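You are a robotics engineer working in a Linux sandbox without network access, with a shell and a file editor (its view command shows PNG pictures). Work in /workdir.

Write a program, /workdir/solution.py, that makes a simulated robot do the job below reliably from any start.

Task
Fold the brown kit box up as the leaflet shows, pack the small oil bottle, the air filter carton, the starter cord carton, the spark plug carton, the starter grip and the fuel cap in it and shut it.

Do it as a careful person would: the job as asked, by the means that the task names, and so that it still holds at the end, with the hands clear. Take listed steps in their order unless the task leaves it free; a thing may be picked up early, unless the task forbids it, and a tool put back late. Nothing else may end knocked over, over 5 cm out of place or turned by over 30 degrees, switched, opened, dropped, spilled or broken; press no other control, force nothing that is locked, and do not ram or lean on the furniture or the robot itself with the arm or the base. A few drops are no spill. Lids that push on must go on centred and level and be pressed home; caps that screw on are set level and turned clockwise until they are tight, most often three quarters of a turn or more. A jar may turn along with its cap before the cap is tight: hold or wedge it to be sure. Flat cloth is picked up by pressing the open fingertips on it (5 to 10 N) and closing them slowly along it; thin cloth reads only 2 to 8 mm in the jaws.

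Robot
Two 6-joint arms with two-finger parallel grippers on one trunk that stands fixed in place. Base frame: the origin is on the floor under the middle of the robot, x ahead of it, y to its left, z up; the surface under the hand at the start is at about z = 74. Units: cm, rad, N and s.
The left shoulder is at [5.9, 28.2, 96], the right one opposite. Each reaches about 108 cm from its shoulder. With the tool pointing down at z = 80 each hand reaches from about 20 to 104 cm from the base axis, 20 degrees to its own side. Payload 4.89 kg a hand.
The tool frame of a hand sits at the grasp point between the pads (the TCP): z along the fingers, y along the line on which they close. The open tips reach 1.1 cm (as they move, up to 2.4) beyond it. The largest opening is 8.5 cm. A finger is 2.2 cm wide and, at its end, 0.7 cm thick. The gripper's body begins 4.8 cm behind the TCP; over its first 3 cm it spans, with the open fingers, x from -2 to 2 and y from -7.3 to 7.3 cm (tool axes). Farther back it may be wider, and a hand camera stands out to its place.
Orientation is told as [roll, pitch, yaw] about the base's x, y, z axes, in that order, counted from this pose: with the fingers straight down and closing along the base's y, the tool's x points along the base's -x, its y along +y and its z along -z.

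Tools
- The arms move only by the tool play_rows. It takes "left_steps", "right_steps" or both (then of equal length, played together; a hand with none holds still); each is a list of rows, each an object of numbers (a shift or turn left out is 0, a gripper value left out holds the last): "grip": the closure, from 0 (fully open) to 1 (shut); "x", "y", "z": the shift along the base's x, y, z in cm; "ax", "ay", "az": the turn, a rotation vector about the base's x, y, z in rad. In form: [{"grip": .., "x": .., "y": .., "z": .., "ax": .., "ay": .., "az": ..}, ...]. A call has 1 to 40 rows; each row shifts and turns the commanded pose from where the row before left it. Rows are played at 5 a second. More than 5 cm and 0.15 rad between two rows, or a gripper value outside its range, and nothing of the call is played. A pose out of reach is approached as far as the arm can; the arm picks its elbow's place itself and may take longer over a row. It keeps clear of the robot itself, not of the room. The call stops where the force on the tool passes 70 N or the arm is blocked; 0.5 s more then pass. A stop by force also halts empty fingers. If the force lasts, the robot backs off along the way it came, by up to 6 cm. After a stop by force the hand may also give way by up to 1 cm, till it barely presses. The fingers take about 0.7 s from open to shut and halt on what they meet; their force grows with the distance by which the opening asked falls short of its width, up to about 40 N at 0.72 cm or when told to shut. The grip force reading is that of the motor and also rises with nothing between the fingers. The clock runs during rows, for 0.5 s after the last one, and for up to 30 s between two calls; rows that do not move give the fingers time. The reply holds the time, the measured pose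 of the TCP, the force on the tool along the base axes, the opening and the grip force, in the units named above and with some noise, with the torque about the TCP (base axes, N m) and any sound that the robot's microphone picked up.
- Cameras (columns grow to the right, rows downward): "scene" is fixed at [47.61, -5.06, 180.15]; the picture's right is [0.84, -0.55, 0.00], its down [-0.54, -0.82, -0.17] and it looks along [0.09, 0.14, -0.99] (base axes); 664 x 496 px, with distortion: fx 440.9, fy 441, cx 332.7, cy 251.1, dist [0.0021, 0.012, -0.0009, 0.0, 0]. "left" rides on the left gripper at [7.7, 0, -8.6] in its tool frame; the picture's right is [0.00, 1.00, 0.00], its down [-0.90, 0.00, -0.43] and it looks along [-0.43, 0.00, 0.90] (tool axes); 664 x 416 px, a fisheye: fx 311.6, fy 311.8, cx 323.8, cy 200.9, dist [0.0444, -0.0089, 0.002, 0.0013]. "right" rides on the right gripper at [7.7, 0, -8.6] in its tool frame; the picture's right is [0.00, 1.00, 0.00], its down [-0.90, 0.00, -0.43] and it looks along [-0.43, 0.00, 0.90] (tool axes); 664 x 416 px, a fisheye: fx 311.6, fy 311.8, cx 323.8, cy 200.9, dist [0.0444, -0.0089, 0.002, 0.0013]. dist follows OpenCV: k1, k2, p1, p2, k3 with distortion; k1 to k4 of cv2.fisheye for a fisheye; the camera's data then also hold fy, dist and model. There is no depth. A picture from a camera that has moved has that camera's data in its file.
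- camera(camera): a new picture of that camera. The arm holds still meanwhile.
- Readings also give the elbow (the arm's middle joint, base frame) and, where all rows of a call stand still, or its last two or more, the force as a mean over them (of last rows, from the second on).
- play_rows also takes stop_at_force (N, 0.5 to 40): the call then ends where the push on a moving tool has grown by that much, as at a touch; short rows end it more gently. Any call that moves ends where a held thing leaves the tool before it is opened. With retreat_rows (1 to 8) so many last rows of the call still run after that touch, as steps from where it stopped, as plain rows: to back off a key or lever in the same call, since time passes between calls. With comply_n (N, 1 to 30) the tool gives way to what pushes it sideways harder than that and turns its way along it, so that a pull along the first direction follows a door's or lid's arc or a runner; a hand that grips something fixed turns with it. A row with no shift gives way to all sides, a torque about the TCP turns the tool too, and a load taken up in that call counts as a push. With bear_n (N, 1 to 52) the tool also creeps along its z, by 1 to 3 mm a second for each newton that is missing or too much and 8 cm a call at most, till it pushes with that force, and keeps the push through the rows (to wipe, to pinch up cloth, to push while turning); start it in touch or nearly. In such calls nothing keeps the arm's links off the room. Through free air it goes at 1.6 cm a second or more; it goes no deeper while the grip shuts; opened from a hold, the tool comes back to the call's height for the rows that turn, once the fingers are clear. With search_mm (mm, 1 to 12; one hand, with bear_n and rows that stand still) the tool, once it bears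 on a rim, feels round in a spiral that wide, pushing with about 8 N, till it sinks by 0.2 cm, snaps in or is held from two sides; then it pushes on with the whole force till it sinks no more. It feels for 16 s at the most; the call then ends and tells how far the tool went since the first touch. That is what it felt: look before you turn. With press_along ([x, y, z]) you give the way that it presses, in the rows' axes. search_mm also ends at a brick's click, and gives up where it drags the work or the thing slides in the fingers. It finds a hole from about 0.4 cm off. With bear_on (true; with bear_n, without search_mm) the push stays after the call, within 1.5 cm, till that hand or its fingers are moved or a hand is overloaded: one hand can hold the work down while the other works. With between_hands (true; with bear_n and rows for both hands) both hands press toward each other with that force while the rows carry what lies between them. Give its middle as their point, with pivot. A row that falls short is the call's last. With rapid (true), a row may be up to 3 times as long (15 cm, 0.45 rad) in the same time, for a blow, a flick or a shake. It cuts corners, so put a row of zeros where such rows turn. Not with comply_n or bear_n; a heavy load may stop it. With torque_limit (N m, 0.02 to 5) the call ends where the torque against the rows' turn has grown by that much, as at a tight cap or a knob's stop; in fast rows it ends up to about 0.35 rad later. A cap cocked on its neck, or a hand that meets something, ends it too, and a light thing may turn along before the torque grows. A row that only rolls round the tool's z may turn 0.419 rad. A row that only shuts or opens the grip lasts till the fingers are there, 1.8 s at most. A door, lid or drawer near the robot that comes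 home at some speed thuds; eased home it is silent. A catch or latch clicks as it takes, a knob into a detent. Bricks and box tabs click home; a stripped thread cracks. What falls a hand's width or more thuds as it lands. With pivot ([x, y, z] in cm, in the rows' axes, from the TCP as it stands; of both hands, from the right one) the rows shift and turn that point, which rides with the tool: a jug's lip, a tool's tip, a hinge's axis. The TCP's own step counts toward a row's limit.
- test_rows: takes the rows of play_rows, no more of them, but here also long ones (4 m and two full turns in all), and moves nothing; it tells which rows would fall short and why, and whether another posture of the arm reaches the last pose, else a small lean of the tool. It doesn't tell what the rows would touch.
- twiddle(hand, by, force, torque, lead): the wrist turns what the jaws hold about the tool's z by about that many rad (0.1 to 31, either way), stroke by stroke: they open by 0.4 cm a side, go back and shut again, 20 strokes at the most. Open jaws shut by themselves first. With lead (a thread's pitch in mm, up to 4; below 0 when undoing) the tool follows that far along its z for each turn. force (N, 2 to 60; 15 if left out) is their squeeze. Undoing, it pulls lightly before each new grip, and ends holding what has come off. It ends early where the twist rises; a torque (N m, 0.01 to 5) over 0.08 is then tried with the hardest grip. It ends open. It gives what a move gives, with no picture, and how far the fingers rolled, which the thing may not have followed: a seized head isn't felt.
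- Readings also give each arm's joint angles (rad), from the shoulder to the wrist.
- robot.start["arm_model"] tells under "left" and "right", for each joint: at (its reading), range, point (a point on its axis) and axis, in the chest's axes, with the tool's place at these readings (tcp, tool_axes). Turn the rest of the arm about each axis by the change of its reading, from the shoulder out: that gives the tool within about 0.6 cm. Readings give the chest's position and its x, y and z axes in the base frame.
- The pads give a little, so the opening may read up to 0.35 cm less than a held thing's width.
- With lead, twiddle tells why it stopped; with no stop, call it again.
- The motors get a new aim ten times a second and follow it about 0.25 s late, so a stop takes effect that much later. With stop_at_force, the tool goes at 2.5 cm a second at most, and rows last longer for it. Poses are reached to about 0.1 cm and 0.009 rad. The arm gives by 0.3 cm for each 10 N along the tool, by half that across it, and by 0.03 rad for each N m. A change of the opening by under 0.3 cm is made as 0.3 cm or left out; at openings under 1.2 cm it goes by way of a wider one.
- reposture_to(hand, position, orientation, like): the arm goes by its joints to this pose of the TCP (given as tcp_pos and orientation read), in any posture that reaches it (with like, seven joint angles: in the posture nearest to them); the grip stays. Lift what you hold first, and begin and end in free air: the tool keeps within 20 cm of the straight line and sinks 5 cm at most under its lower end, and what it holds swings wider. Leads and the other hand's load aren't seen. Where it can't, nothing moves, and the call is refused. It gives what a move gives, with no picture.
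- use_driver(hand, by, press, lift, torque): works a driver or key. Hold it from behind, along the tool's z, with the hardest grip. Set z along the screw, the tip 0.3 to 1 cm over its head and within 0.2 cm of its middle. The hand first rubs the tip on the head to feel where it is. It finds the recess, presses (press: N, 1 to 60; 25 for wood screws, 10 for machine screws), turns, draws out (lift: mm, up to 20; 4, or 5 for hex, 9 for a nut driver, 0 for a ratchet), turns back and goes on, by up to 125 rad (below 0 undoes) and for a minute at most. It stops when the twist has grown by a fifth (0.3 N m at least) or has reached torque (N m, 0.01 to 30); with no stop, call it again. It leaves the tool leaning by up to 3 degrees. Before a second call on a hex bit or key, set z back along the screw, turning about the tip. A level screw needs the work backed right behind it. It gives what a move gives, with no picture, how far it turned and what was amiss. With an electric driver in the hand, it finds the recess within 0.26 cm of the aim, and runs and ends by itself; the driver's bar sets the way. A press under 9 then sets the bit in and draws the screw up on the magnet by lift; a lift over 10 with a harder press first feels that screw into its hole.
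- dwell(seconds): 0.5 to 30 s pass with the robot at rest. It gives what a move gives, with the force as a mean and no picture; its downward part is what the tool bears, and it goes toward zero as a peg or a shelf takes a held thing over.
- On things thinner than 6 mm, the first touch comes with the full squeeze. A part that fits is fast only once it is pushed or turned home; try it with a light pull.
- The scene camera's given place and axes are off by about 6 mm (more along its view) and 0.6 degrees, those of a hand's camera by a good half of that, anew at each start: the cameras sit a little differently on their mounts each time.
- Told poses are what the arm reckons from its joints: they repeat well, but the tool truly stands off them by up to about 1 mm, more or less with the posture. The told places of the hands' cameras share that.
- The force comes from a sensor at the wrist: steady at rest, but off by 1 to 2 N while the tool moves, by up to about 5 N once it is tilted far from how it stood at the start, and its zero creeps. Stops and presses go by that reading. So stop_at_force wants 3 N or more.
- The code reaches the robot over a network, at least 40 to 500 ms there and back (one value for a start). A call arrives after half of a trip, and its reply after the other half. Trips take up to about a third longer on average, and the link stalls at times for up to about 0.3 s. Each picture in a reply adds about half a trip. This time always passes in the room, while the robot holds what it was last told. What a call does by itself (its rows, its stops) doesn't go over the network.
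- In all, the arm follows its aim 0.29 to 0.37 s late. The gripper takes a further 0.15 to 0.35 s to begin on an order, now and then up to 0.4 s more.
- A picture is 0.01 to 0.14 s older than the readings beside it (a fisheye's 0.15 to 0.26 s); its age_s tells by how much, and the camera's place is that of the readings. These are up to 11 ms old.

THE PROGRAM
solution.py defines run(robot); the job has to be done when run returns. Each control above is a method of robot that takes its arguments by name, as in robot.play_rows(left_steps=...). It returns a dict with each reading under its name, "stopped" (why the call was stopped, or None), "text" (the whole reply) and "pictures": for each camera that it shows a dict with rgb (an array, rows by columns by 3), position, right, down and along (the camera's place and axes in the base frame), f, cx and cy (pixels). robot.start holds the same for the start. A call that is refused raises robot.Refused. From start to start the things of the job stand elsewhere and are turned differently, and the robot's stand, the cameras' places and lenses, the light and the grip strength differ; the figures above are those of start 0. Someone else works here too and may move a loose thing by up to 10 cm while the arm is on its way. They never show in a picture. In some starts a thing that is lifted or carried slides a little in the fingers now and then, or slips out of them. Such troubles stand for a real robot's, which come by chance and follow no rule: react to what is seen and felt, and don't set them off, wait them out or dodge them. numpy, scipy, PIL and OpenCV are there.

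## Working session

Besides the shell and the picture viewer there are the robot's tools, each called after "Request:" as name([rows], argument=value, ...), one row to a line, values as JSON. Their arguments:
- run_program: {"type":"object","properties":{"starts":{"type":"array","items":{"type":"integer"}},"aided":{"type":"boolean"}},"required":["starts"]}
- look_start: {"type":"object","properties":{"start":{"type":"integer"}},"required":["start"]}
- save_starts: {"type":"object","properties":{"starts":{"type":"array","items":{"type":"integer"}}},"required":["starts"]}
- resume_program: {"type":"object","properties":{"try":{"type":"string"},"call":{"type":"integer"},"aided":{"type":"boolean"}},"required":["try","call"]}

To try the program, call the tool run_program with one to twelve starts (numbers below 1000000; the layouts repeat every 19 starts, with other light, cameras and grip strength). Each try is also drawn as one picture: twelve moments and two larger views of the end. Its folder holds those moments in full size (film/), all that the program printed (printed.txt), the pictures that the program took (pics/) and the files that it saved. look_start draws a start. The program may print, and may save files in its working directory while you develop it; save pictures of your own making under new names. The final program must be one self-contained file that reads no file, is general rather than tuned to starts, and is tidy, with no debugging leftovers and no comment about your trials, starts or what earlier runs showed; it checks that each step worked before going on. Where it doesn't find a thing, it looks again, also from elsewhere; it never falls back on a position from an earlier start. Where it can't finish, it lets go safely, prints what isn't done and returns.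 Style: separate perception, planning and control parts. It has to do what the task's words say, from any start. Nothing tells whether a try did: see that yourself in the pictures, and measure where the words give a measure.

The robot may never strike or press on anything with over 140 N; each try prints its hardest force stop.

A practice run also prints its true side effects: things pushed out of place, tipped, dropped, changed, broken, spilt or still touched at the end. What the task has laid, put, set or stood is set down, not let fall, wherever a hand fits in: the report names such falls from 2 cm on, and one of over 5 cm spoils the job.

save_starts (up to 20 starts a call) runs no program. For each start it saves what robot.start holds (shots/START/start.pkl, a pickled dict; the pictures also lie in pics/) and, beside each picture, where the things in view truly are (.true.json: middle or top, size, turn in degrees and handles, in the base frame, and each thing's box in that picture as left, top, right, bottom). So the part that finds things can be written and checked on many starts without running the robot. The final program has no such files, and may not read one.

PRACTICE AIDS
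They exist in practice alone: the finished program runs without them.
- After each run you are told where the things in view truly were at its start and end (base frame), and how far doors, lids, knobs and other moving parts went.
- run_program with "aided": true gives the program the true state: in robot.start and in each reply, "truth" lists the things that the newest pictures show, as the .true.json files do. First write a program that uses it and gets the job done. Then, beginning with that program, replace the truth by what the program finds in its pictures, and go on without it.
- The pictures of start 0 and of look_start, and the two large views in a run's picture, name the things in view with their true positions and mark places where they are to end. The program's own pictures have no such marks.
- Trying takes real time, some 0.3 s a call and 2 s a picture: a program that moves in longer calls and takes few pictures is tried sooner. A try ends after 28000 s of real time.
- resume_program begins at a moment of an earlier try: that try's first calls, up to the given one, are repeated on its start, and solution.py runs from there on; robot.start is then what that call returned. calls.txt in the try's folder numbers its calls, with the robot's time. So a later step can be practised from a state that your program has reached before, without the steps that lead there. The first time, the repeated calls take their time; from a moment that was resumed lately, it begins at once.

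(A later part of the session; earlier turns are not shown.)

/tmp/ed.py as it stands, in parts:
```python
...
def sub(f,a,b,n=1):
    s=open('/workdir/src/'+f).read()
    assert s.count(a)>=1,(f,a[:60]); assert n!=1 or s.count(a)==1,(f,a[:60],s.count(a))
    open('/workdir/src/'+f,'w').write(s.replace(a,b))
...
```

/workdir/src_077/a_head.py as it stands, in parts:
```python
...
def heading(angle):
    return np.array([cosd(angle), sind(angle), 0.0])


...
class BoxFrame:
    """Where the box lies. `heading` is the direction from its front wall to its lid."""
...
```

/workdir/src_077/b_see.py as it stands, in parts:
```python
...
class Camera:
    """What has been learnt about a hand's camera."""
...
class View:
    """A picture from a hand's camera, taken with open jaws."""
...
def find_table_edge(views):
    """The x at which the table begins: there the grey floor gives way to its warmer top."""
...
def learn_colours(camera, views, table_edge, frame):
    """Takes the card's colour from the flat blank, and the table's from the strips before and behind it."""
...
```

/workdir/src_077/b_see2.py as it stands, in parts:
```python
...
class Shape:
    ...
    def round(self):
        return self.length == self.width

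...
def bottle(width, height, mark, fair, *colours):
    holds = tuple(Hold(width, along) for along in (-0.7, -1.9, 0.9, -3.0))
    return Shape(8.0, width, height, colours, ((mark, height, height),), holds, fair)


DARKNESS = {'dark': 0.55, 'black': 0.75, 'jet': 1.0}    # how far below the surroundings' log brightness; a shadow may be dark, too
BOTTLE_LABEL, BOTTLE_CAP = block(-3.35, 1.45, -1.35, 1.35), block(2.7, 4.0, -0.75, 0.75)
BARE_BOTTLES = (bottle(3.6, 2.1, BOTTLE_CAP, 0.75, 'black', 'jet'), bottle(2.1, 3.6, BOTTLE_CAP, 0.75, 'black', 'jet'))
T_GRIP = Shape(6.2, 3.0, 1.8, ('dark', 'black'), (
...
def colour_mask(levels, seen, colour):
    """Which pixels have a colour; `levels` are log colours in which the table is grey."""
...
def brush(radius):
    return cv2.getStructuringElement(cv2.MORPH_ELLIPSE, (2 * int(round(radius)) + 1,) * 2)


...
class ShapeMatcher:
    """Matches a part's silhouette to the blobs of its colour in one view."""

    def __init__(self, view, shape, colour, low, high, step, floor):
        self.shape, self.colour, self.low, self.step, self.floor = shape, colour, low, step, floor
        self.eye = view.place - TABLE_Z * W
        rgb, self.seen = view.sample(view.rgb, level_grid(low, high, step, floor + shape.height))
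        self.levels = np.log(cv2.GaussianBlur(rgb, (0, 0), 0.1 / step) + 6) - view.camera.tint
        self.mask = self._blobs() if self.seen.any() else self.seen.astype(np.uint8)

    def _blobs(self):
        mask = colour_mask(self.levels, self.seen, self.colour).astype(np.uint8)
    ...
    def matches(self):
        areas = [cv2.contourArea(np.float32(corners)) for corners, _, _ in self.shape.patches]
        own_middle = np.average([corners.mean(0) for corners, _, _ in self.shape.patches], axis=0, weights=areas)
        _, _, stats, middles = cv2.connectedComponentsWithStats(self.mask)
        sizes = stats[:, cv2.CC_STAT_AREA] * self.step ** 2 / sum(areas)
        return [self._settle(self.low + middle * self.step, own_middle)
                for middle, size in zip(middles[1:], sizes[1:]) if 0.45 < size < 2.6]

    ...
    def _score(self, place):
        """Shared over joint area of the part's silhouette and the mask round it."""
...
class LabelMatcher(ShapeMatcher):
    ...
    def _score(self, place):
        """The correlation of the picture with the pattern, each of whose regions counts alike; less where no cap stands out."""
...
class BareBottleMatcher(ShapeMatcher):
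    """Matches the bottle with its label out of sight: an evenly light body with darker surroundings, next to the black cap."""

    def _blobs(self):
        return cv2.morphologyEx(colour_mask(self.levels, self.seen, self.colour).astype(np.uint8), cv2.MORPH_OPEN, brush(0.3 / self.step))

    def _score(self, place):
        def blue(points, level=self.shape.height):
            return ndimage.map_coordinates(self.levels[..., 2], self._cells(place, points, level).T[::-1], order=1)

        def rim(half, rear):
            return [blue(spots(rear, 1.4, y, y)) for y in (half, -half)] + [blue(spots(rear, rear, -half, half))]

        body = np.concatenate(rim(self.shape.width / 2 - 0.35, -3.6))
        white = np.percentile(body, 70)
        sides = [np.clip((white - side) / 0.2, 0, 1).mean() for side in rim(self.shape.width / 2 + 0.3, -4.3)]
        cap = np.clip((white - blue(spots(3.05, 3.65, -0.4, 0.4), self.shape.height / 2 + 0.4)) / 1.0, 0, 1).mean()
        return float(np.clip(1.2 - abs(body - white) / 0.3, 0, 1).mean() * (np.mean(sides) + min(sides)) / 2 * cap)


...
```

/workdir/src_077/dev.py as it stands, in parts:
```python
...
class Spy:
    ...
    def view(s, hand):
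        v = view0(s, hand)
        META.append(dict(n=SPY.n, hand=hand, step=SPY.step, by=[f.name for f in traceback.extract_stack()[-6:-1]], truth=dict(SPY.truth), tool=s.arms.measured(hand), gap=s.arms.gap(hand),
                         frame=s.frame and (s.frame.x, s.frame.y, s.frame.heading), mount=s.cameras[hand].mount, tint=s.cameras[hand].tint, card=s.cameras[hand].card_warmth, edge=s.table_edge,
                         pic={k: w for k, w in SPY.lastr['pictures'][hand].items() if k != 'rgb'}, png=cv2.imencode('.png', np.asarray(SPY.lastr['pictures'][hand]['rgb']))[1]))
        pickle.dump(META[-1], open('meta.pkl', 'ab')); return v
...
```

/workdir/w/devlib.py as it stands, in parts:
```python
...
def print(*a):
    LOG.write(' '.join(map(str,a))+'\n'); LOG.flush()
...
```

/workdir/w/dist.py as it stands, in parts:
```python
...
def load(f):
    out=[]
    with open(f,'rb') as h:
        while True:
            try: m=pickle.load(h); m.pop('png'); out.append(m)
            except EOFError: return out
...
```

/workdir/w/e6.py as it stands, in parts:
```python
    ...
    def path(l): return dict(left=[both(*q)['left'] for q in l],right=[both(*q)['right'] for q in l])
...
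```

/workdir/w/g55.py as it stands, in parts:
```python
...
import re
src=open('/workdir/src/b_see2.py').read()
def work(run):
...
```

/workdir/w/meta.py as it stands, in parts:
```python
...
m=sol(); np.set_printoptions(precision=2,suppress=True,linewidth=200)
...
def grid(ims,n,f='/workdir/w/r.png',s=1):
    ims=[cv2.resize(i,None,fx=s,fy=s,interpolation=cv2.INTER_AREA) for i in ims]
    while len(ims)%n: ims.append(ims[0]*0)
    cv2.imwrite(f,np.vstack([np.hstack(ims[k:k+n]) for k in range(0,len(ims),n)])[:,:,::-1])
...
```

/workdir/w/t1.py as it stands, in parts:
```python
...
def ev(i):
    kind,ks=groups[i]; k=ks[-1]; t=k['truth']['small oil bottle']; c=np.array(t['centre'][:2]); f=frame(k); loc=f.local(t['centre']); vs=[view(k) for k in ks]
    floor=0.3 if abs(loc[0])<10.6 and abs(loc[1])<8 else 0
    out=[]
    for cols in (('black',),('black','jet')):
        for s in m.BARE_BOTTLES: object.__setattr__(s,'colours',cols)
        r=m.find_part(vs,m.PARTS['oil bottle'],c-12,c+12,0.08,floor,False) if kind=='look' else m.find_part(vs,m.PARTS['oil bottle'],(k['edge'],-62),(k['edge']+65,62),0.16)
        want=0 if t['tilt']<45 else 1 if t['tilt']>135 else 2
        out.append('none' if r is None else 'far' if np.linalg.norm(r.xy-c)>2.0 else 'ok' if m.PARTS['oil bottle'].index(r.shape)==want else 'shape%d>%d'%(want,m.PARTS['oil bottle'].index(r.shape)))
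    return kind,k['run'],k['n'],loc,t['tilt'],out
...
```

View /workdir/w/r.png

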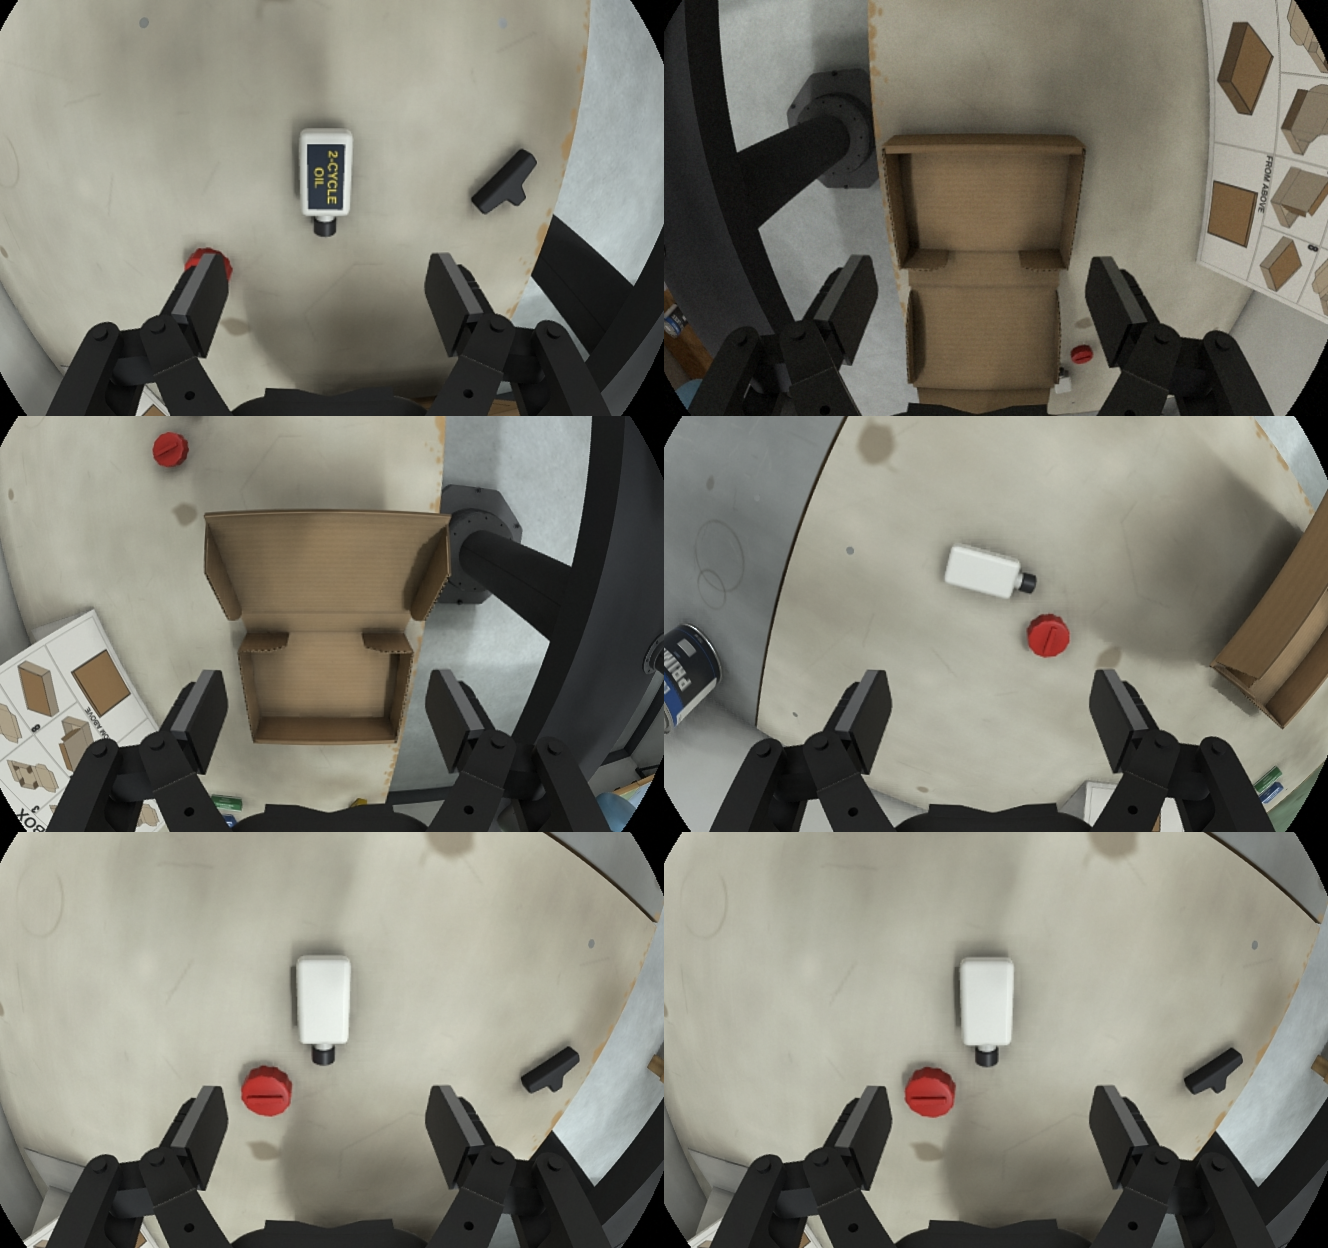

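```bash
cd /workdir && sed -n '/^class Camera/,/^def level_grid/p;/^def learn_colours/,/^$/p' src/b_see.py; cat > w/t3.py <<'E'
import sys,json; sys.path.insert(0,'/workdir/w')
from meta import *
d='/workdir/runs/077_start126/pics/'
cam=m.Camera()
def V(n):
    j=json.load(open(d+n+'.json')); j['rgb']=cv2.imread(d+n+'.png')[:,:,::-1].copy(); return m.View(j,cam)
vs=[V(n) for n in ('004_right','008_right','011_right')]
edge=m.find_table_edge(vs); m.learn_colours(cam,vs,edge,m.BoxFrame(55.9,17.7,-75)); print(edge,cam.tint)
c=np.array([69.5,-33.8]); ims=[]
for n in ('199_right','202_right','219_right'):
    v=V(n)
    for col in ('dark','black','jet'):
        M=m.BareBottleMatcher(v,m.BARE_BOTTLES[0],col,c-18.5,c+18.5,0.08,0.0)
        r=M.matches(); print(n,col,[(round(f.x,1),round(f.y,1),round(f.heading),round(f.match,2)) for f in r], cv2.connectedComponentsWithStats(M.mask)[2][1:,4]*0.0064, M._score(np.r_[c,106]))
        ims.append(np.uint8(np.clip(np.exp(M.levels+cam.tint),0,255))[130:330,130:330]); ims[-1][M.mask[130:330,130:330]>0,0]=255
    i=((c+2.9*m.heading(106)[:2]-M.low)/0.08).astype(int); print(M.levels[i[1],i[0]],np.percentile(M.levels.max(-1)[M.seen],72))
grid(ims,3,s=2)
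E
python w/t3.py
```

```text
class Camera:
    """What has been learnt about a hand's camera."""

    def __init__(self):
        self.mount = np.zeros(6)    # shift (cm) and turn (rad) from its told place, in its own axes
        self.tint = np.zeros(3)     # the bare table's log colour in its pictures, with a mean of zero
        self.card_warmth = 0.0      # the warmth from which on a pixel shows card and not table


class View:
    """A picture from a hand's camera, taken with open jaws."""
    CLEAR_OF_JAWS = np.array([[1.2, -0.8], [1.2, 0.31], [0.59, 0.29], [0.43, 0.09], [0.30, 0.09], [0.26, 0.29], [0.33, 0.50]])

    def __init__(self, picture, camera):
        self.camera = camera
        self.told_place = np.array(picture['position'], float)
        self.told_axes = np.array([picture['right'], picture['down'], picture['along']], float).T
        self.focal, self.centre = np.array([picture['f'], picture['fy']]), np.array([picture['cx'], picture['cy']])
        self.distortion = np.array(picture['dist'][:4], float)
        self.rgb = np.asarray(picture['rgb'], np.float32)
        soft = cv2.GaussianBlur(self.rgb, (0, 0), 0.8) + 8
        self.warmth = np.log(soft[..., 0] / soft[..., 2])
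        self.usable = self._usable()

    def _usable(self):
        outline = np.vstack([self.CLEAR_OF_JAWS, self.CLEAR_OF_JAWS[::-1] * [-1, 1]]) * self.focal + self.centre
        mask = cv2.fillPoly(np.zeros(self.warmth.shape, np.float32), [outline.astype(np.int32)], 1.0)
        rows, columns = np.indices(mask.shape)
        mask[np.hypot(columns - self.centre[0], rows - self.centre[1]) > 1.05 * self.focal[0]] = 0
        return mask

    @property
    def place(self):
        return self.told_place + self.told_axes @ self.camera.mount[:3]

    def pixels(self, points, mount=None):
        mount = self.camera.mount if mount is None else mount
        seen = ((points - self.told_place) @ self.told_axes - mount[:3]) @ Rotation.from_rotvec(mount[3:]).as_matrix()
        off_axis = np.hypot(seen[..., 0], seen[..., 1]) + 1e-9
        angle = np.minimum(np.arctan2(off_axis, seen[..., 2]), 1.5)
        radius = angle * np.polyval(np.r_[self.distortion[::-1], 1.0], angle ** 2)
        return seen[..., :2] * (radius / off_axis)[..., None] * self.focal + self.centre

    def sample(self, image, points):
        """The image's values at a 2-D array of points, and which of them are in sight."""
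        where = self.pixels(points).astype(np.float32)
        values = cv2.remap(image, where, None, cv2.INTER_LINEAR, borderMode=cv2.BORDER_REPLICATE)
        return values, cv2.remap(self.usable, where, None, cv2.INTER_LINEAR) > 0.99


def level_grid(low, high, step, height):
def learn_colours(camera, views, table_edge, frame):
    """Takes the card's colour from the flat blank, and the table's from the strips before and behind it."""
    grid = level_grid((table_edge + 3, -50), (table_edge + 35, 50), 1.0, 0.0)
    across, along, _ = np.moveaxis(frame.local(grid), -1, 0)
    samples = [view.sample(view.rgb, grid) for view in views if view.camera is camera]
    table, card = (np.log(np.vstack([rgb[seen & region] for rgb, seen in samples]) + 6)
                   for region in (abs(along - 7) > 28, (abs(across) < 9) & (abs(along - 7) < 22)))
    camera.tint = np.median(table - table.mean(1, keepdims=True), axis=0)
    camera.card_warmth = 0.45 * (camera.tint[0] - camera.tint[2]) + 0.55 * np.median(card[:, 0] - card[:, 2])

39.5754235916648 [ 0.03  0.03 -0.06]
199_right dark [(np.float64(69.4), np.float64(-33.6), 109, 1.0)] [2.02] 0.9526772499084473
199_right black [] [0.48 0.77] 0.9526772499084473
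199_right jet [] [] 0.9526772499084473
[4.26 4.29 4.38] 5.188034
202_right dark [(np.float64(53.6), np.float64(-32.4), 190, 0.33), (np.float64(69.1), np.float64(-33.6), 106, 0.99), (np.float64(58.6), np.float64(-21.3), 76, 0.12)] [1.22 1.86 1.66] 0.49545803666114807
202_right black [] [0.74 0.79] 0.49545803666114807
202_right jet [] [0.54] 0.49545803666114807
[3.98 4.01 4.1 ] 5.270911
219_right dark [(np.float64(53.5), np.float64(-32.4), 188, 0.33), (np.float64(69.1), np.float64(-33.5), 106, 1.0), (np.float64(58.6), np.float64(-21.5), 81, 0.12)] [1.28 1.85 2.19] 0.5021618008613586
219_right black [] [0.76 0.8 ] 0.5021618008613586
219_right jet [] [0.56] 0.5021618008613586
[3.92 3.94 4.04] 5.225761
```

View /workdir/w/r.png

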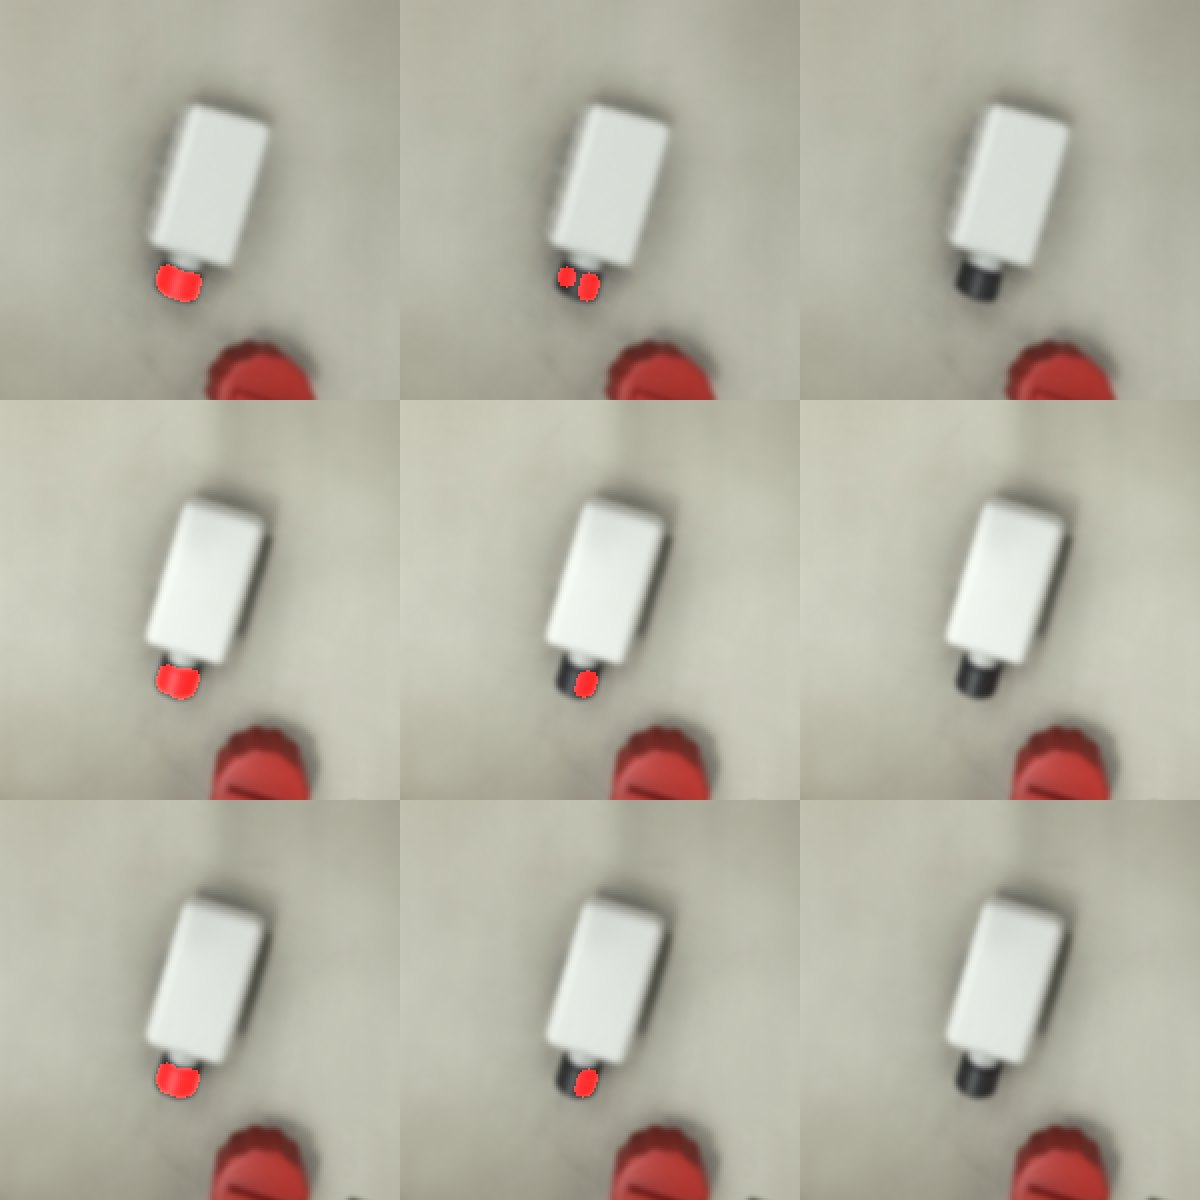

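```bash
cd /workdir && python - <<'E'
import sys; sys.path.insert(0,'/workdir/w')
from ed import *
sub('b_see2.py',"BARE_BOTTLES = (bottle(3.6, 2.1, BOTTLE_CAP, 0.75, 'black', 'jet'), bottle(2.1, 3.6, BOTTLE_CAP, 0.75, 'black', 'jet'))","BARE_BOTTLES = (bottle(3.6, 2.1, BOTTLE_CAP, 0.75, *DARKNESS), bottle(2.1, 3.6, BOTTLE_CAP, 0.75, *DARKNESS))")
sub('b_see2.py',"""        return cv2.morphologyEx(colour_mask(self.levels, self.seen, self.colour).astype(np.uint8), cv2.MORPH_OPEN, brush(0.3 / self.step))
""","""        mask = cv2.morphologyEx(colour_mask(self.levels, self.seen, self.colour).astype(np.uint8), cv2.MORPH_CLOSE, brush(0.2 / self.step))
        return cv2.morphologyEx(mask, cv2.MORPH_OPEN, brush(0.3 / self.step))
""")
E
python w/t3.py | cut -c1-150
sed -i "s/for cols in (('black',),('black','jet')):/for cols in (('black','jet'),('dark','black','jet')):/" w/t1.py; time OMP_NUM_THREADS=1 python w/t1.py 2>&1 | tail -40
```

```text
39.5754235916648 [ 0.03  0.03 -0.06]
199_right dark [(np.float64(69.4), np.float64(-33.6), 109, 1.0)] [2.02] 0.9526772499084473
199_right black [(np.float64(69.4), np.float64(-33.6), 109, 1.0)] [1.67] 0.9526772499084473
199_right jet [] [] 0.9526772499084473
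[4.26 4.29 4.38] 5.188034
202_right dark [(np.float64(53.6), np.float64(-32.4), 190, 0.33), (np.float64(69.2), np.float64(-33.6), 106, 0.99), (np.float64(59.2), np.float64(-22.
202_right black [(np.float64(69.1), np.float64(-33.6), 106, 0.99)] [0.74 1.48] 0.49545803666114807
202_right jet [] [0.54] 0.49545803666114807
[3.98 4.01 4.1 ] 5.270911
219_right dark [(np.float64(53.5), np.float64(-32.4), 188, 0.33), (np.float64(69.1), np.float64(-33.5), 106, 1.0), (np.float64(58.5), np.float64(-21.4
219_right black [(np.float64(69.1), np.float64(-33.6), 106, 0.99)] [0.76 1.5 ] 0.5021618008613586
219_right jet [] [0.56] 0.5021618008613586
[3.92 3.94 4.04] 5.225761
132 141
look 0 Counter({'ok': 75, 'none': 23, 'shape0>1': 9, 'far': 1})
look 1 Counter({'ok': 73, 'none': 17, 'shape0>1': 17, 'far': 1})
round 0 Counter({'ok': 11, 'shape0>1': 7, 'far': 1, 'none': 1})
round 1 Counter({'shape0>1': 10, 'ok': 8, 'far': 1, 'none': 1})
('look', '076_start97', 157, array([-15.15,   8.05,   1.  ]), 0, ['ok', 'shape0>1'])
('look', '076_start91', 167, array([-2.75,  1.76,  1.3 ]), 0, ['ok', 'shape0>1'])
('look', '076_start92', 149, array([ -7.28, -28.96,   1.  ]), 0, ['ok', 'shape0>1'])
('look', '076_start96', 470, array([-3.42,  4.24,  1.3 ]), 0, ['ok', 'shape0>1'])
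('look', '076_start91', 191, array([-4.65,  2.97,  1.3 ]), 0, ['ok', 'shape0>1'])
('look', '076_start96', 492, array([-3.47,  4.27,  1.3 ]), 0, ['ok', 'shape0>1'])
('look', '076_start96', 558, array([-3.47,  4.3 ,  1.3 ]), 0, ['ok', 'shape0>1'])
('look', '076_start94', 141, array([-15.54,   6.77,   1.  ]), 0, ['shape0>1', 'ok'])
('look', '076_start92', 205, array([ -5.57, -15.67,   1.  ]), 0, ['ok', 'shape0>1'])
('look', '076_start92', 221, array([ -0.17, -15.04,   1.  ]), 0, ['ok', 'shape0>1'])
('round', '071_start79', 290, array([-4.81,  3.03,  1.3 ]), 0, ['ok', 'shape0>1'])
('round', '076_start96', 387, array([-3.2,  4.2,  1.3]), 0, ['ok', 'shape0>1'])
('round', '076_start98', 284, array([-4.52,  2.95,  1.3 ]), 0, ['ok', 'shape0>1'])
real	4m49.136s
user	6m44.324s
sys	0m12.274s
```

```bash
cd /workdir && python - <<'E'
import sys; sys.path.insert(0,'/workdir/w')
from ed import *
sub('b_see2.py',"""        mask = cv2.morphologyEx(colour_mask(self.levels, self.seen, self.colour).astype(np.uint8), cv2.MORPH_CLOSE, brush(0.2 / self.step))
        return cv2.morphologyEx(mask, cv2.MORPH_OPEN, brush(0.3 / self.step))
""","""        return cv2.morphologyEx(colour_mask(self.levels, self.seen, self.colour).astype(np.uint8), cv2.MORPH_OPEN, brush(0.3 / self.step))
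""")
sub('b_see2.py','''    """Matches a part's silhouette to the blobs of its colour in one view."""
''','''    """Matches a part's silhouette to the blobs of its colour in one view."""
    LEAST_BLOB = 0.45
''')
sub('b_see2.py',"if 0.45 < size < 2.6]","if self.LEAST_BLOB < size < 2.6]")
sub('b_see2.py','''next to the black cap."""
''','''next to the black cap."""
    LEAST_BLOB = 0.2    # a highlight may split the cap
''')
E
python w/t3.py | cut -c1-150;  time OMP_NUM_THREADS=1 python w/t1.py 2>&1 | tail -40
```

```text
39.5754235916648 [ 0.03  0.03 -0.06]
199_right dark [(np.float64(69.4), np.float64(-33.6), 109, 1.0)] [2.02] 0.9526772499084473
199_right black [(np.float64(69.5), np.float64(-33.5), 106, 1.0), (np.float64(69.5), np.float64(-33.6), 106, 1.0)] [0.48 0.77] 0.9526772499084473
199_right jet [] [] 0.9526772499084473
[4.26 4.29 4.38] 5.188034
202_right dark [(np.float64(53.6), np.float64(-32.4), 190, 0.33), (np.float64(69.1), np.float64(-33.6), 106, 0.99), (np.float64(58.6), np.float64(-21.
202_right black [(np.float64(53.7), np.float64(-32.4), 190, 0.33), (np.float64(69.2), np.float64(-33.4), 105, 0.96)] [0.74 0.79] 0.49545803666114807
202_right jet [(np.float64(53.7), np.float64(-32.4), 191, 0.33)] [0.54] 0.49545803666114807
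[3.98 4.01 4.1 ] 5.270911
219_right dark [(np.float64(53.5), np.float64(-32.4), 188, 0.33), (np.float64(69.1), np.float64(-33.5), 106, 1.0), (np.float64(58.6), np.float64(-21.5
219_right black [(np.float64(53.5), np.float64(-32.4), 188, 0.33), (np.float64(69.2), np.float64(-33.6), 106, 0.99)] [0.76 0.8 ] 0.5021618008613586
219_right jet [(np.float64(53.6), np.float64(-32.6), 191, 0.32)] [0.56] 0.5021618008613586
[3.92 3.94 4.04] 5.225761
132 141
look 0 Counter({'ok': 80, 'none': 16, 'shape0>1': 10, 'far': 2})
look 1 Counter({'ok': 77, 'shape0>1': 20, 'none': 8, 'far': 3})
round 0 Counter({'shape0>1': 10, 'ok': 8, 'far': 1, 'none': 1})
round 1 Counter({'shape0>1': 10, 'ok': 8, 'far': 1, 'none': 1})
('look', '076_start93', 333, array([-13.84,   5.79,   4.  ]), 90, ['none', 'far'])
('look', '076_start97', 157, array([-15.15,   8.05,   1.  ]), 0, ['ok', 'shape0>1'])
('look', '076_start91', 167, array([-2.75,  1.76,  1.3 ]), 0, ['ok', 'shape0>1'])
('look', '076_start92', 149, array([ -7.28, -28.96,   1.  ]), 0, ['ok', 'shape0>1'])
('look', '076_start96', 470, array([-3.42,  4.24,  1.3 ]), 0, ['ok', 'shape0>1'])
('look', '076_start91', 191, array([-4.65,  2.97,  1.3 ]), 0, ['ok', 'shape0>1'])
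('look', '076_start96', 492, array([-3.47,  4.27,  1.3 ]), 0, ['ok', 'shape0>1'])
('look', '076_start96', 536, array([-3.49,  4.31,  1.3 ]), 0, ['ok', 'shape0>1'])
('look', '076_start96', 558, array([-3.47,  4.3 ,  1.3 ]), 0, ['ok', 'shape0>1'])
('look', '076_start94', 141, array([-15.54,   6.77,   1.  ]), 0, ['shape0>1', 'ok'])
('look', '076_start97', 163, array([-15.15,   8.05,   1.  ]), 0, ['ok', 'shape0>1'])
('look', '076_start92', 205, array([ -5.57, -15.67,   1.  ]), 0, ['ok', 'shape0>1'])
('look', '076_start92', 221, array([ -0.17, -15.04,   1.  ]), 0, ['ok', 'shape0>1'])
real	5m32.627s
user	7m47.757s
sys	0m11.843s
```

```bash
cd /workdir && cat w/mk.sh && sh w/mk.sh None && tail -3 solution.py | cut -c1-100 && grep -l 'left the tool' runs/0*/log.txt 2>/dev/null | wc -l; grep -H 'left the tool' runs/0[3-6]*/log.txt | grep -v 'g0.[0-9]/[0-9]* !!' | cut -c1-230 | head -60
```

```text
# sh w/mk.sh "RESUME" "UNTIL"
cd /workdir; cat src/a_head.py src/b_*.py src/c_plan.py src/d_control.py src/e_*.py src/dev.py > solution.py; echo "RESUME=${1:-None}; UNTIL='${2}'" >> solution.py
    if BENCH.frame and SPY.truth:
        f = SPY.true_frame(); log('== parts', *[f"{p.split()[-2][:4]}{f.local(SPY.truth[tname(p)]['c
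RESUME=None; UNTIL=''
117
runs/032_start4/log.txt:#3 b145 150s L(-0.1,-6.5,4.4) F(0,-2,3) g3.5 !! stopped in row 4 (left hand): the held thing left the tool; the commanded pose is now the measured o iw=41 fw=90 lfe=92 rfe=92
runs/033_start4/log.txt:#3 b145 150s L(-0.1,-6.8,3.9) F(0,-1,3) g2.9/3 !! stopped in row 6 (left hand): the held thing left the tool; the commanded pose is now the measured o iw=52 wt=98 fw=90 lfe=92 rfe=92
runs/037_start4/log.txt:#16 shut 306s R(0.0,4.7,5.6) F(2,1,2) g8.3/1 !! stopped in row 2 (right hand): the held thing left the tool; the commanded pose is now the measured  lid=86 bw=90 lf=36 fw=90 box=(65.1, 8.6, 74.1, 180.0, 0)
runs/040_start4/log.txt:#23 up 32s L(-2.0,-8.0,5.0) F(-0,0,0) g5.0/0 R(-2.0,22.0,5.0) F(1,-1,0) g4.8/0 !! stopped in row 1 (left hand): the held thing left the tool; the commanded pose is now the measured o box=(65.7, 8.3, 74.2, -
runs/041_start0/log.txt:#102  270s L(-0.1,-7.6,12.0) F(0,0,0) g2.9/0 !! stopped in row 12 (left hand): the held thing left the tool; the commanded pose is now the measured  iw=44 wt=46 fw=51 ls=85 rs=81 box=(64.5, 7.1, 74.1, -179.
runs/041_start7/log.txt:#26  50s R(-2.1,47.7,7.0) F(0,-0,0) g2.9/0 !! stopped in row 5 (right hand): the held thing left the tool; the commanded pose is now the measured  
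runs/041_start7/log.txt:#108  276s L(-0.1,-6.9,3.8) F(1,1,2) g2.9/2 !! stopped in row 31 (left hand): the held thing left the tool; the commanded pose is now the measured  iw=77 fw=88 wt=78 bw=1 rfe=90 rs=90 box=(54.4, 8.9, 74.3, 
runs/042_start0/log.txt:#37  75s L(-2.2,-11.1,9.5) F(-0,-1,0) g8.5/0 R(19.7,12.1,9.5) F(0,-0,-0) g8.5/0 !! stopped in row 3 (left hand): the held thing left the tool; the commanded pose is now the measured o box=(65.0, 6.1, 74.2, 
runs/042_start0/log.txt:#43  90s L(-2.3,-9.0,9.4) F(0,-0,-0) g8.5/0 R(14.9,18.0,9.5) F(0,0,-1) g8.5/0 !! stopped in row 3 (left hand): the held thing left the tool; the commanded pose is now the measured o box=(64.0, 6.5, 74.2, -1
runs/042_start0/log.txt:#49  103s L(-0.9,-9.1,8.7) F(-0,-0,-0) g8.5/0 R(5.0,22.3,8.6) F(-1,-0,-0) g8.5/0 !! stopped in row 3 (left hand): the held thing left the tool; the commanded pose is now the measured o box=(63.7, 6.6, 74.2,
runs/042_start1/log.txt:#25  52s L(11.6,-9.5,9.5) F(-0,-0,1) g8.5/0 R(14.1,22.4,9.6) F(1,-0,-1) g8.5/0 !! stopped in row 3 (left hand): the held thing left the tool; the commanded pose is now the measured o box=(58.9, 7.8, 74.2, -
runs/042_start10/log.txt:#37  67s L(4.6,1.6,8.5) F(-1,0,-1) g8.5/0 R(-12.2,28.7,8.6) F(0,-0,-0) g8.5/0 !! stopped in row 3 (right hand): the held thing left the tool; the commanded pose is now the measured  box=(58.1, 7.0, 74.2, -
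runs/042_start10/log.txt:#83  221s L(0.0,-6.8,3.8) F(2,2,3) g3.0/1 !! stopped in row 30 (left hand): the held thing left the tool; the commanded pose is now the measured  iw=54 fw=90 wt=97 rfe=91 lfe=92
runs/042_start11/log.txt:#49  101s L(6.4,-13.3,9.4) F(1,-0,-0) g8.5/0 R(18.4,16.4,9.4) F(0,0,-0) g8.5/0 !! stopped in row 3 (left hand): the held thing left the tool; the commanded pose is now the measured o box=(54.5, -1.0, 74.2,
runs/042_start11/log.txt:#55  113s L(-0.0,-10.2,9.5) F(-0,1,-1) g8.5/0 R(3.9,21.5,9.5) F(0,0,0) g8.5/0 !! stopped in row 3 (left hand): the held thing left the tool; the commanded pose is now the measured o box=(53.7, -0.2, 74.2, 
runs/042_start11/log.txt:#65  134s R(11.9,1.5,2.3) F(0,-0,-0) g7.0/0 !! stopped in row 3 (right hand): the held thing left the tool; the commanded pose is now the measured  rs=1 box=(54.1, -0.2, 74.1, -180.0, 0)
runs/042_start11/log.txt:#70  143s R(11.6,1.5,2.3) F(0,0,-0) g7.0/0 !! stopped in row 3 (right hand): the held thing left the tool; the commanded pose is now the measured  rs=1 box=(54.2, -0.2, 74.1, -180.0, 0)
runs/042_start11/log.txt:#75  153s R(11.5,1.5,2.2) F(1,0,-1) g7.0/1 !! stopped in row 3 (right hand): the held thing left the tool; the commanded pose is now the measured  rs=4 box=(54.4, -0.2, 74.2, -180.0, 0)
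runs/042_start2/log.txt:#25  53s L(10.1,2.9,9.5) F(0,-0,-0) g8.5/0 R(-11.1,26.7,9.5) F(0,0,-0) g8.5/0 !! stopped in row 3 (right hand): the held thing left the tool; the commanded pose is now the measured  box=(57.4, 6.9, 74.2, -1
runs/042_start2/log.txt:#57  140s R(10.1,5.5,5.2) F(-0,1,0) g1.7/0 !! stopped in row 29 (right hand): the held thing left the tool; the commanded pose is now the measured rbe=10 rs=88 box=(59.4, 8.6, 74.1, 178.0, 0)
runs/042_start3/log.txt:#58  180s L(-0.1,-6.9,3.9) F(2,-1,4) g2.8/4 !! stopped in row 32 (left hand): the held thing left the tool; the commanded pose is now the measured  iw=55 wt=98 fw=90 lfe=92 rfe=92
runs/042_start3/log.txt:#80  236s L(-0.0,-7.5,11.9) F(1,-0,0) g3.0/0 !! stopped in row 12 (left hand): the held thing left the tool; the commanded pose is now the measured  iw=39 wt=55 fw=51
runs/042_start3/log.txt:#87  257s L(-0.1,-6.9,4.1) F(3,-0,5) g6.9/3 !! stopped in row 40 (left hand): the held thing left the tool; the commanded pose is now the measured  iw=40 fw=75 rfe=88 lfe=88
runs/042_start3/log.txt:#96  280s L(-0.0,-7.5,11.6) F(0,-0,0) g3.0/0 !! stopped in row 12 (left hand): the held thing left the tool; the commanded pose is now the measured  iw=39 wt=55 fw=51 box=(59.6, 0.4, 74.1, 179.0, 0)
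runs/042_start4/log.txt:#37  73s L(12.2,-8.5,9.5) F(-0,-0,-0) g8.5/0 R(12.6,23.5,9.4) F(1,1,-0) g8.5/0 !! stopped in row 3 (left hand): the held thing left the tool; the commanded pose is now the measured o box=(54.6, 7.9, 74.2, 1
runs/042_start5/log.txt:#13  26s L(8.6,-7.4,9.4) F(-0,-0,0) g8.5/0 R(-0.0,23.3,9.5) F(-0,0,0) g8.5/0 !! stopped in row 3 (left hand): the held thing left the tool; the commanded pose is now the measured o box=(52.2, 2.2, 74.2, 172
runs/042_start5/log.txt:#19  40s L(7.9,-8.0,8.6) F(0,-0,-1) g8.5/0 R(-0.7,22.9,8.6) F(-0,-0,-0) g8.5/0 !! stopped in row 3 (left hand): the held thing left the tool; the commanded pose is now the measured o box=(50.4, 2.3, 74.2, 1
runs/042_start5/log.txt:#68  210s L(-0.1,-6.8,3.8) F(1,-0,1) g2.9/3 !! stopped in row 31 (left hand): the held thing left the tool; the commanded pose is now the measured  iw=54 wt=98 fw=90 rfe=90 lfe=90
runs/042_start6/log.txt:#25  56s L(10.4,23.2,8.6) F(1,-0,-0) g8.5/0 R(5.2,-8.4,8.6) F(0,-1,0) g8.5/0 !! stopped in row 3 (right hand): the held thing left the tool; the commanded pose is now the measured  box=(54.6, -7.9, 74.2, -2
runs/042_start6/log.txt:#71  228s R(-0.1,-6.7,3.8) F(1,1,2) g3.0/2 !! stopped in row 30 (right hand): the held thing left the tool; the commanded pose is now the measured iw=53 fw=90 wt=97 lfe=90 rfe=90
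runs/042_start7/log.txt:#104  276s L(-0.1,-6.8,3.8) F(0,0,1) g3.0/3 !! stopped in row 30 (left hand): the held thing left the tool; the commanded pose is now the measured  iw=52 wt=98 fw=90 rfe=90 lfe=90
runs/042_start8/log.txt:#47  92s L(13.2,-7.3,9.4) F(0,0,-0) g8.5/0 R(10.0,24.6,9.5) F(-1,0,0) g8.5/0 !! stopped in row 3 (left hand): the held thing left the tool; the commanded pose is now the measured o box=(59.1, 8.0, 74.2, 180
runs/042_start9/log.txt:#70  224s L(-0.1,-6.8,3.7) F(0,1,3) g3.0/2 !! stopped in row 29 (left hand): the held thing left the tool; the commanded pose is now the measured  iw=53 fw=90 wt=97 rfe=91 lfe=91 box=(69.9, 3.2, 74.1, -177.
runs/043_start3/log.txt:#58  180s L(-0.1,-6.9,3.9) F(1,-1,4) g2.9/3 !! stopped in row 31 (left hand): the held thing left the tool; the commanded pose is now the measured  iw=53 wt=98 fw=90 lfe=92 rfe=92 box=(59.6, 0.4, 74.1, 179.
runs/045_start0/log.txt:#37  75s L(-2.1,-11.1,9.5) F(0,-0,-0) g8.5/0 R(19.8,12.1,9.5) F(-1,-1,-1) g8.5/0 !! stopped in row 3 (left hand): the held thing left the tool; the commanded pose is now the measured o box=(65.1, 6.0, 74.2,
runs/045_start0/log.txt:#43  90s L(-2.2,-9.2,9.4) F(0,-0,-0) g8.5/0 R(15.3,17.7,9.4) F(-0,0,-1) g8.5/0 !! stopped in row 3 (left hand): the held thing left the tool; the commanded pose is now the measured o box=(64.0, 6.5, 74.2, -
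runs/045_start0/log.txt:#49  102s L(-1.1,-9.1,9.5) F(0,-0,-0) g8.5/0 R(5.3,22.3,9.5) F(-0,0,-0) g8.5/0 !! stopped in row 3 (left hand): the held thing left the tool; the commanded pose is now the measured o box=(63.7, 6.7, 74.2, -
runs/045_start0/log.txt:#99  264s L(-0.2,-6.7,3.9) F(0,2,2) g3.0/2 !! stopped in row 30 (left hand): the held thing left the tool; the commanded pose is now the measured  iw=52 wt=98 fw=90 lfe=92 rfe=91
runs/045_start1/log.txt:#25  52s L(11.6,-9.5,9.4) F(-0,1,0) g8.5/0 R(14.0,22.4,9.5) F(0,-0,-1) g8.5/0 !! stopped in row 3 (left hand): the held thing left the tool; the commanded pose is now the measured o box=(58.9, 7.7, 74.2, -1
runs/045_start11/log.txt:#49  102s L(6.3,-13.2,9.3) F(1,1,0) g8.5/0 R(18.4,16.5,9.4) F(0,1,0) g8.5/0 !! stopped in row 3 (left hand): the held thing left the tool; the commanded pose is now the measured o box=(54.6, -1.1, 74.2, -1
runs/045_start11/log.txt:#55  114s L(0.2,-10.3,8.6) F(-0,0,0) g8.5/0 R(4.1,21.4,8.5) F(1,-0,-0) g8.5/0 !! stopped in row 3 (right hand): the held thing left the tool; the commanded pose is now the measured  box=(53.7, -0.2, 74.2, 
runs/045_start11/log.txt:#65  134s R(11.8,1.6,2.3) F(2,1,-1) g7.0/1 !! stopped in row 3 (right hand): the held thing left the tool; the commanded pose is now the measured  rs=7 box=(54.1, -0.2, 74.2, -180.0, 0)
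runs/045_start13/log.txt:#74  203s L(0.0,-6.8,3.8) F(0,0,2) g3.1/3 !! stopped in row 31 (left hand): the held thing left the tool; the commanded pose is now the measured  iw=52 wt=97 fw=90 rfe=91 lfe=90 rbe=87
runs/045_start13/log.txt:#232  545s R(0.0,4.7,4.9) F(-0,1,2) g8.4/0 !! stopped in row 2 (right hand): the held thing left the tool; the commanded pose is now the measured  bw=90 lid=91 lf=90
runs/045_start17/log.txt:#74  207s L(-0.1,-6.8,3.8) F(1,1,4) g3.0/3 !! stopped in row 29 (left hand): the held thing left the tool; the commanded pose is now the measured  iw=52 wt=98 fw=90 lfe=92 rfe=91 box=(65.1, -1.9, 74.1, -17
runs/045_start17/log.txt:#188  463s L(-13.5,-30.5,11.0) F(0,0,1) g1.5/0 !! stopped in row 5 (left hand): the held thing left the tool; the commanded pose is now the measured o 
runs/045_start2/log.txt:#17  33s R(-25.6,32.0,7.0) F(-0,-0,-0) g2.9/0 !! stopped in row 6 (right hand): the held thing left the tool; the commanded pose is now the measured  
runs/045_start2/log.txt:#36  73s L(10.1,2.8,9.4) F(0,0,-0) g8.5/0 R(-11.1,26.8,9.5) F(0,0,0) g8.5/0 !! stopped in row 3 (right hand): the held thing left the tool; the commanded pose is now the measured  box=(57.4, 6.9, 74.2, -178
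runs/045_start2/log.txt:#177  485s L(0.6,-27.6,11.0) F(1,0,-0) g2.3/0 !! stopped in row 5 (left hand): the held thing left the tool; the commanded pose is now the measured o 
runs/045_start4/log.txt:#37  74s L(12.2,-8.5,9.5) F(0,-0,-1) g8.5/0 R(12.6,23.4,9.4) F(1,0,0) g8.5/0 !! stopped in row 3 (left hand): the held thing left the tool; the commanded pose is now the measured o box=(54.5, 7.8, 74.2, -18
runs/045_start4/log.txt:#87  242s L(-0.1,-6.7,3.8) F(0,2,3) g2.9/2 !! stopped in row 30 (left hand): the held thing left the tool; the commanded pose is now the measured  iw=53 wt=98 fw=90 lfe=91 rfe=90
runs/045_start5/log.txt:#13  27s L(8.6,-7.3,9.4) F(-0,-1,-1) g8.5/0 R(-0.1,23.4,9.4) F(-0,-0,0) g8.5/0 !! stopped in row 3 (left hand): the held thing left the tool; the commanded pose is now the measured o box=(51.6, 2.3, 74.2, 1
runs/045_start5/log.txt:#19  39s L(6.2,-8.3,8.6) F(-0,-0,-1) g8.5/0 R(-0.6,23.0,8.6) F(0,-0,0) g8.5/0 !! stopped in row 3 (left hand): the held thing left the tool; the commanded pose is now the measured o box=(50.2, 2.3, 74.2, 17
runs/045_start5/log.txt:#29  60s R(11.9,1.6,2.3) F(2,0,-1) g7.0/1 !! stopped in row 3 (right hand): the held thing left the tool; the commanded pose is now the measured  rs=4 box=(50.6, 2.3, 74.1, 178.0, 0)
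runs/045_start5/log.txt:#74  216s L(-0.1,-6.8,3.8) F(0,1,3) g2.9/2 !! stopped in row 30 (left hand): the held thing left the tool; the commanded pose is now the measured  iw=53 wt=97 fw=90 rfe=90 lfe=90
runs/045_start5/log.txt:#160  436s L(-10.8,-22.1,11.0) F(0,-1,-0) g2.3/0 !! stopped in row 11 (left hand): the held thing left the tool; the commanded pose is now the measured  
runs/045_start5/log.txt:#242  602s R(-0.0,4.7,5.1) F(-2,1,2) g8.4/1 !! stopped in row 2 (right hand): the held thing left the tool; the commanded pose is now the measured  bw=90 lid=90 lf=90
runs/045_start6/log.txt:#25  56s L(10.4,23.3,9.4) F(1,-1,0) g8.5/0 R(5.2,-8.4,9.4) F(1,-1,0) g8.5/0 !! stopped in row 3 (left hand): the held thing left the tool; the commanded pose is now the measured o box=(54.7, -7.8, 74.2, -1.
runs/045_start7/log.txt:#274  687s L(-0.0,-8.7,15.4) F(-1,-2,0) g0.0/18 R(-0.0,7.3,8.7) F(-2,1,-0) g8.2/0 !! stopped in row 3 (right hand): the held thing left the tool; the commanded pose is now the measured  bw=87 rbe=89 lbe=89 
runs/045_start9/log.txt:#25  57s L(6.4,-10.4,8.7) F(0,0,0) g8.5/0 R(13.4,20.7,8.7) F(0,-0,0) g8.5/0 !! stopped in row 3 (right hand): the held thing left the tool; the commanded pose is now the measured  box=(69.5, 3.2, 74.2, -178
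```

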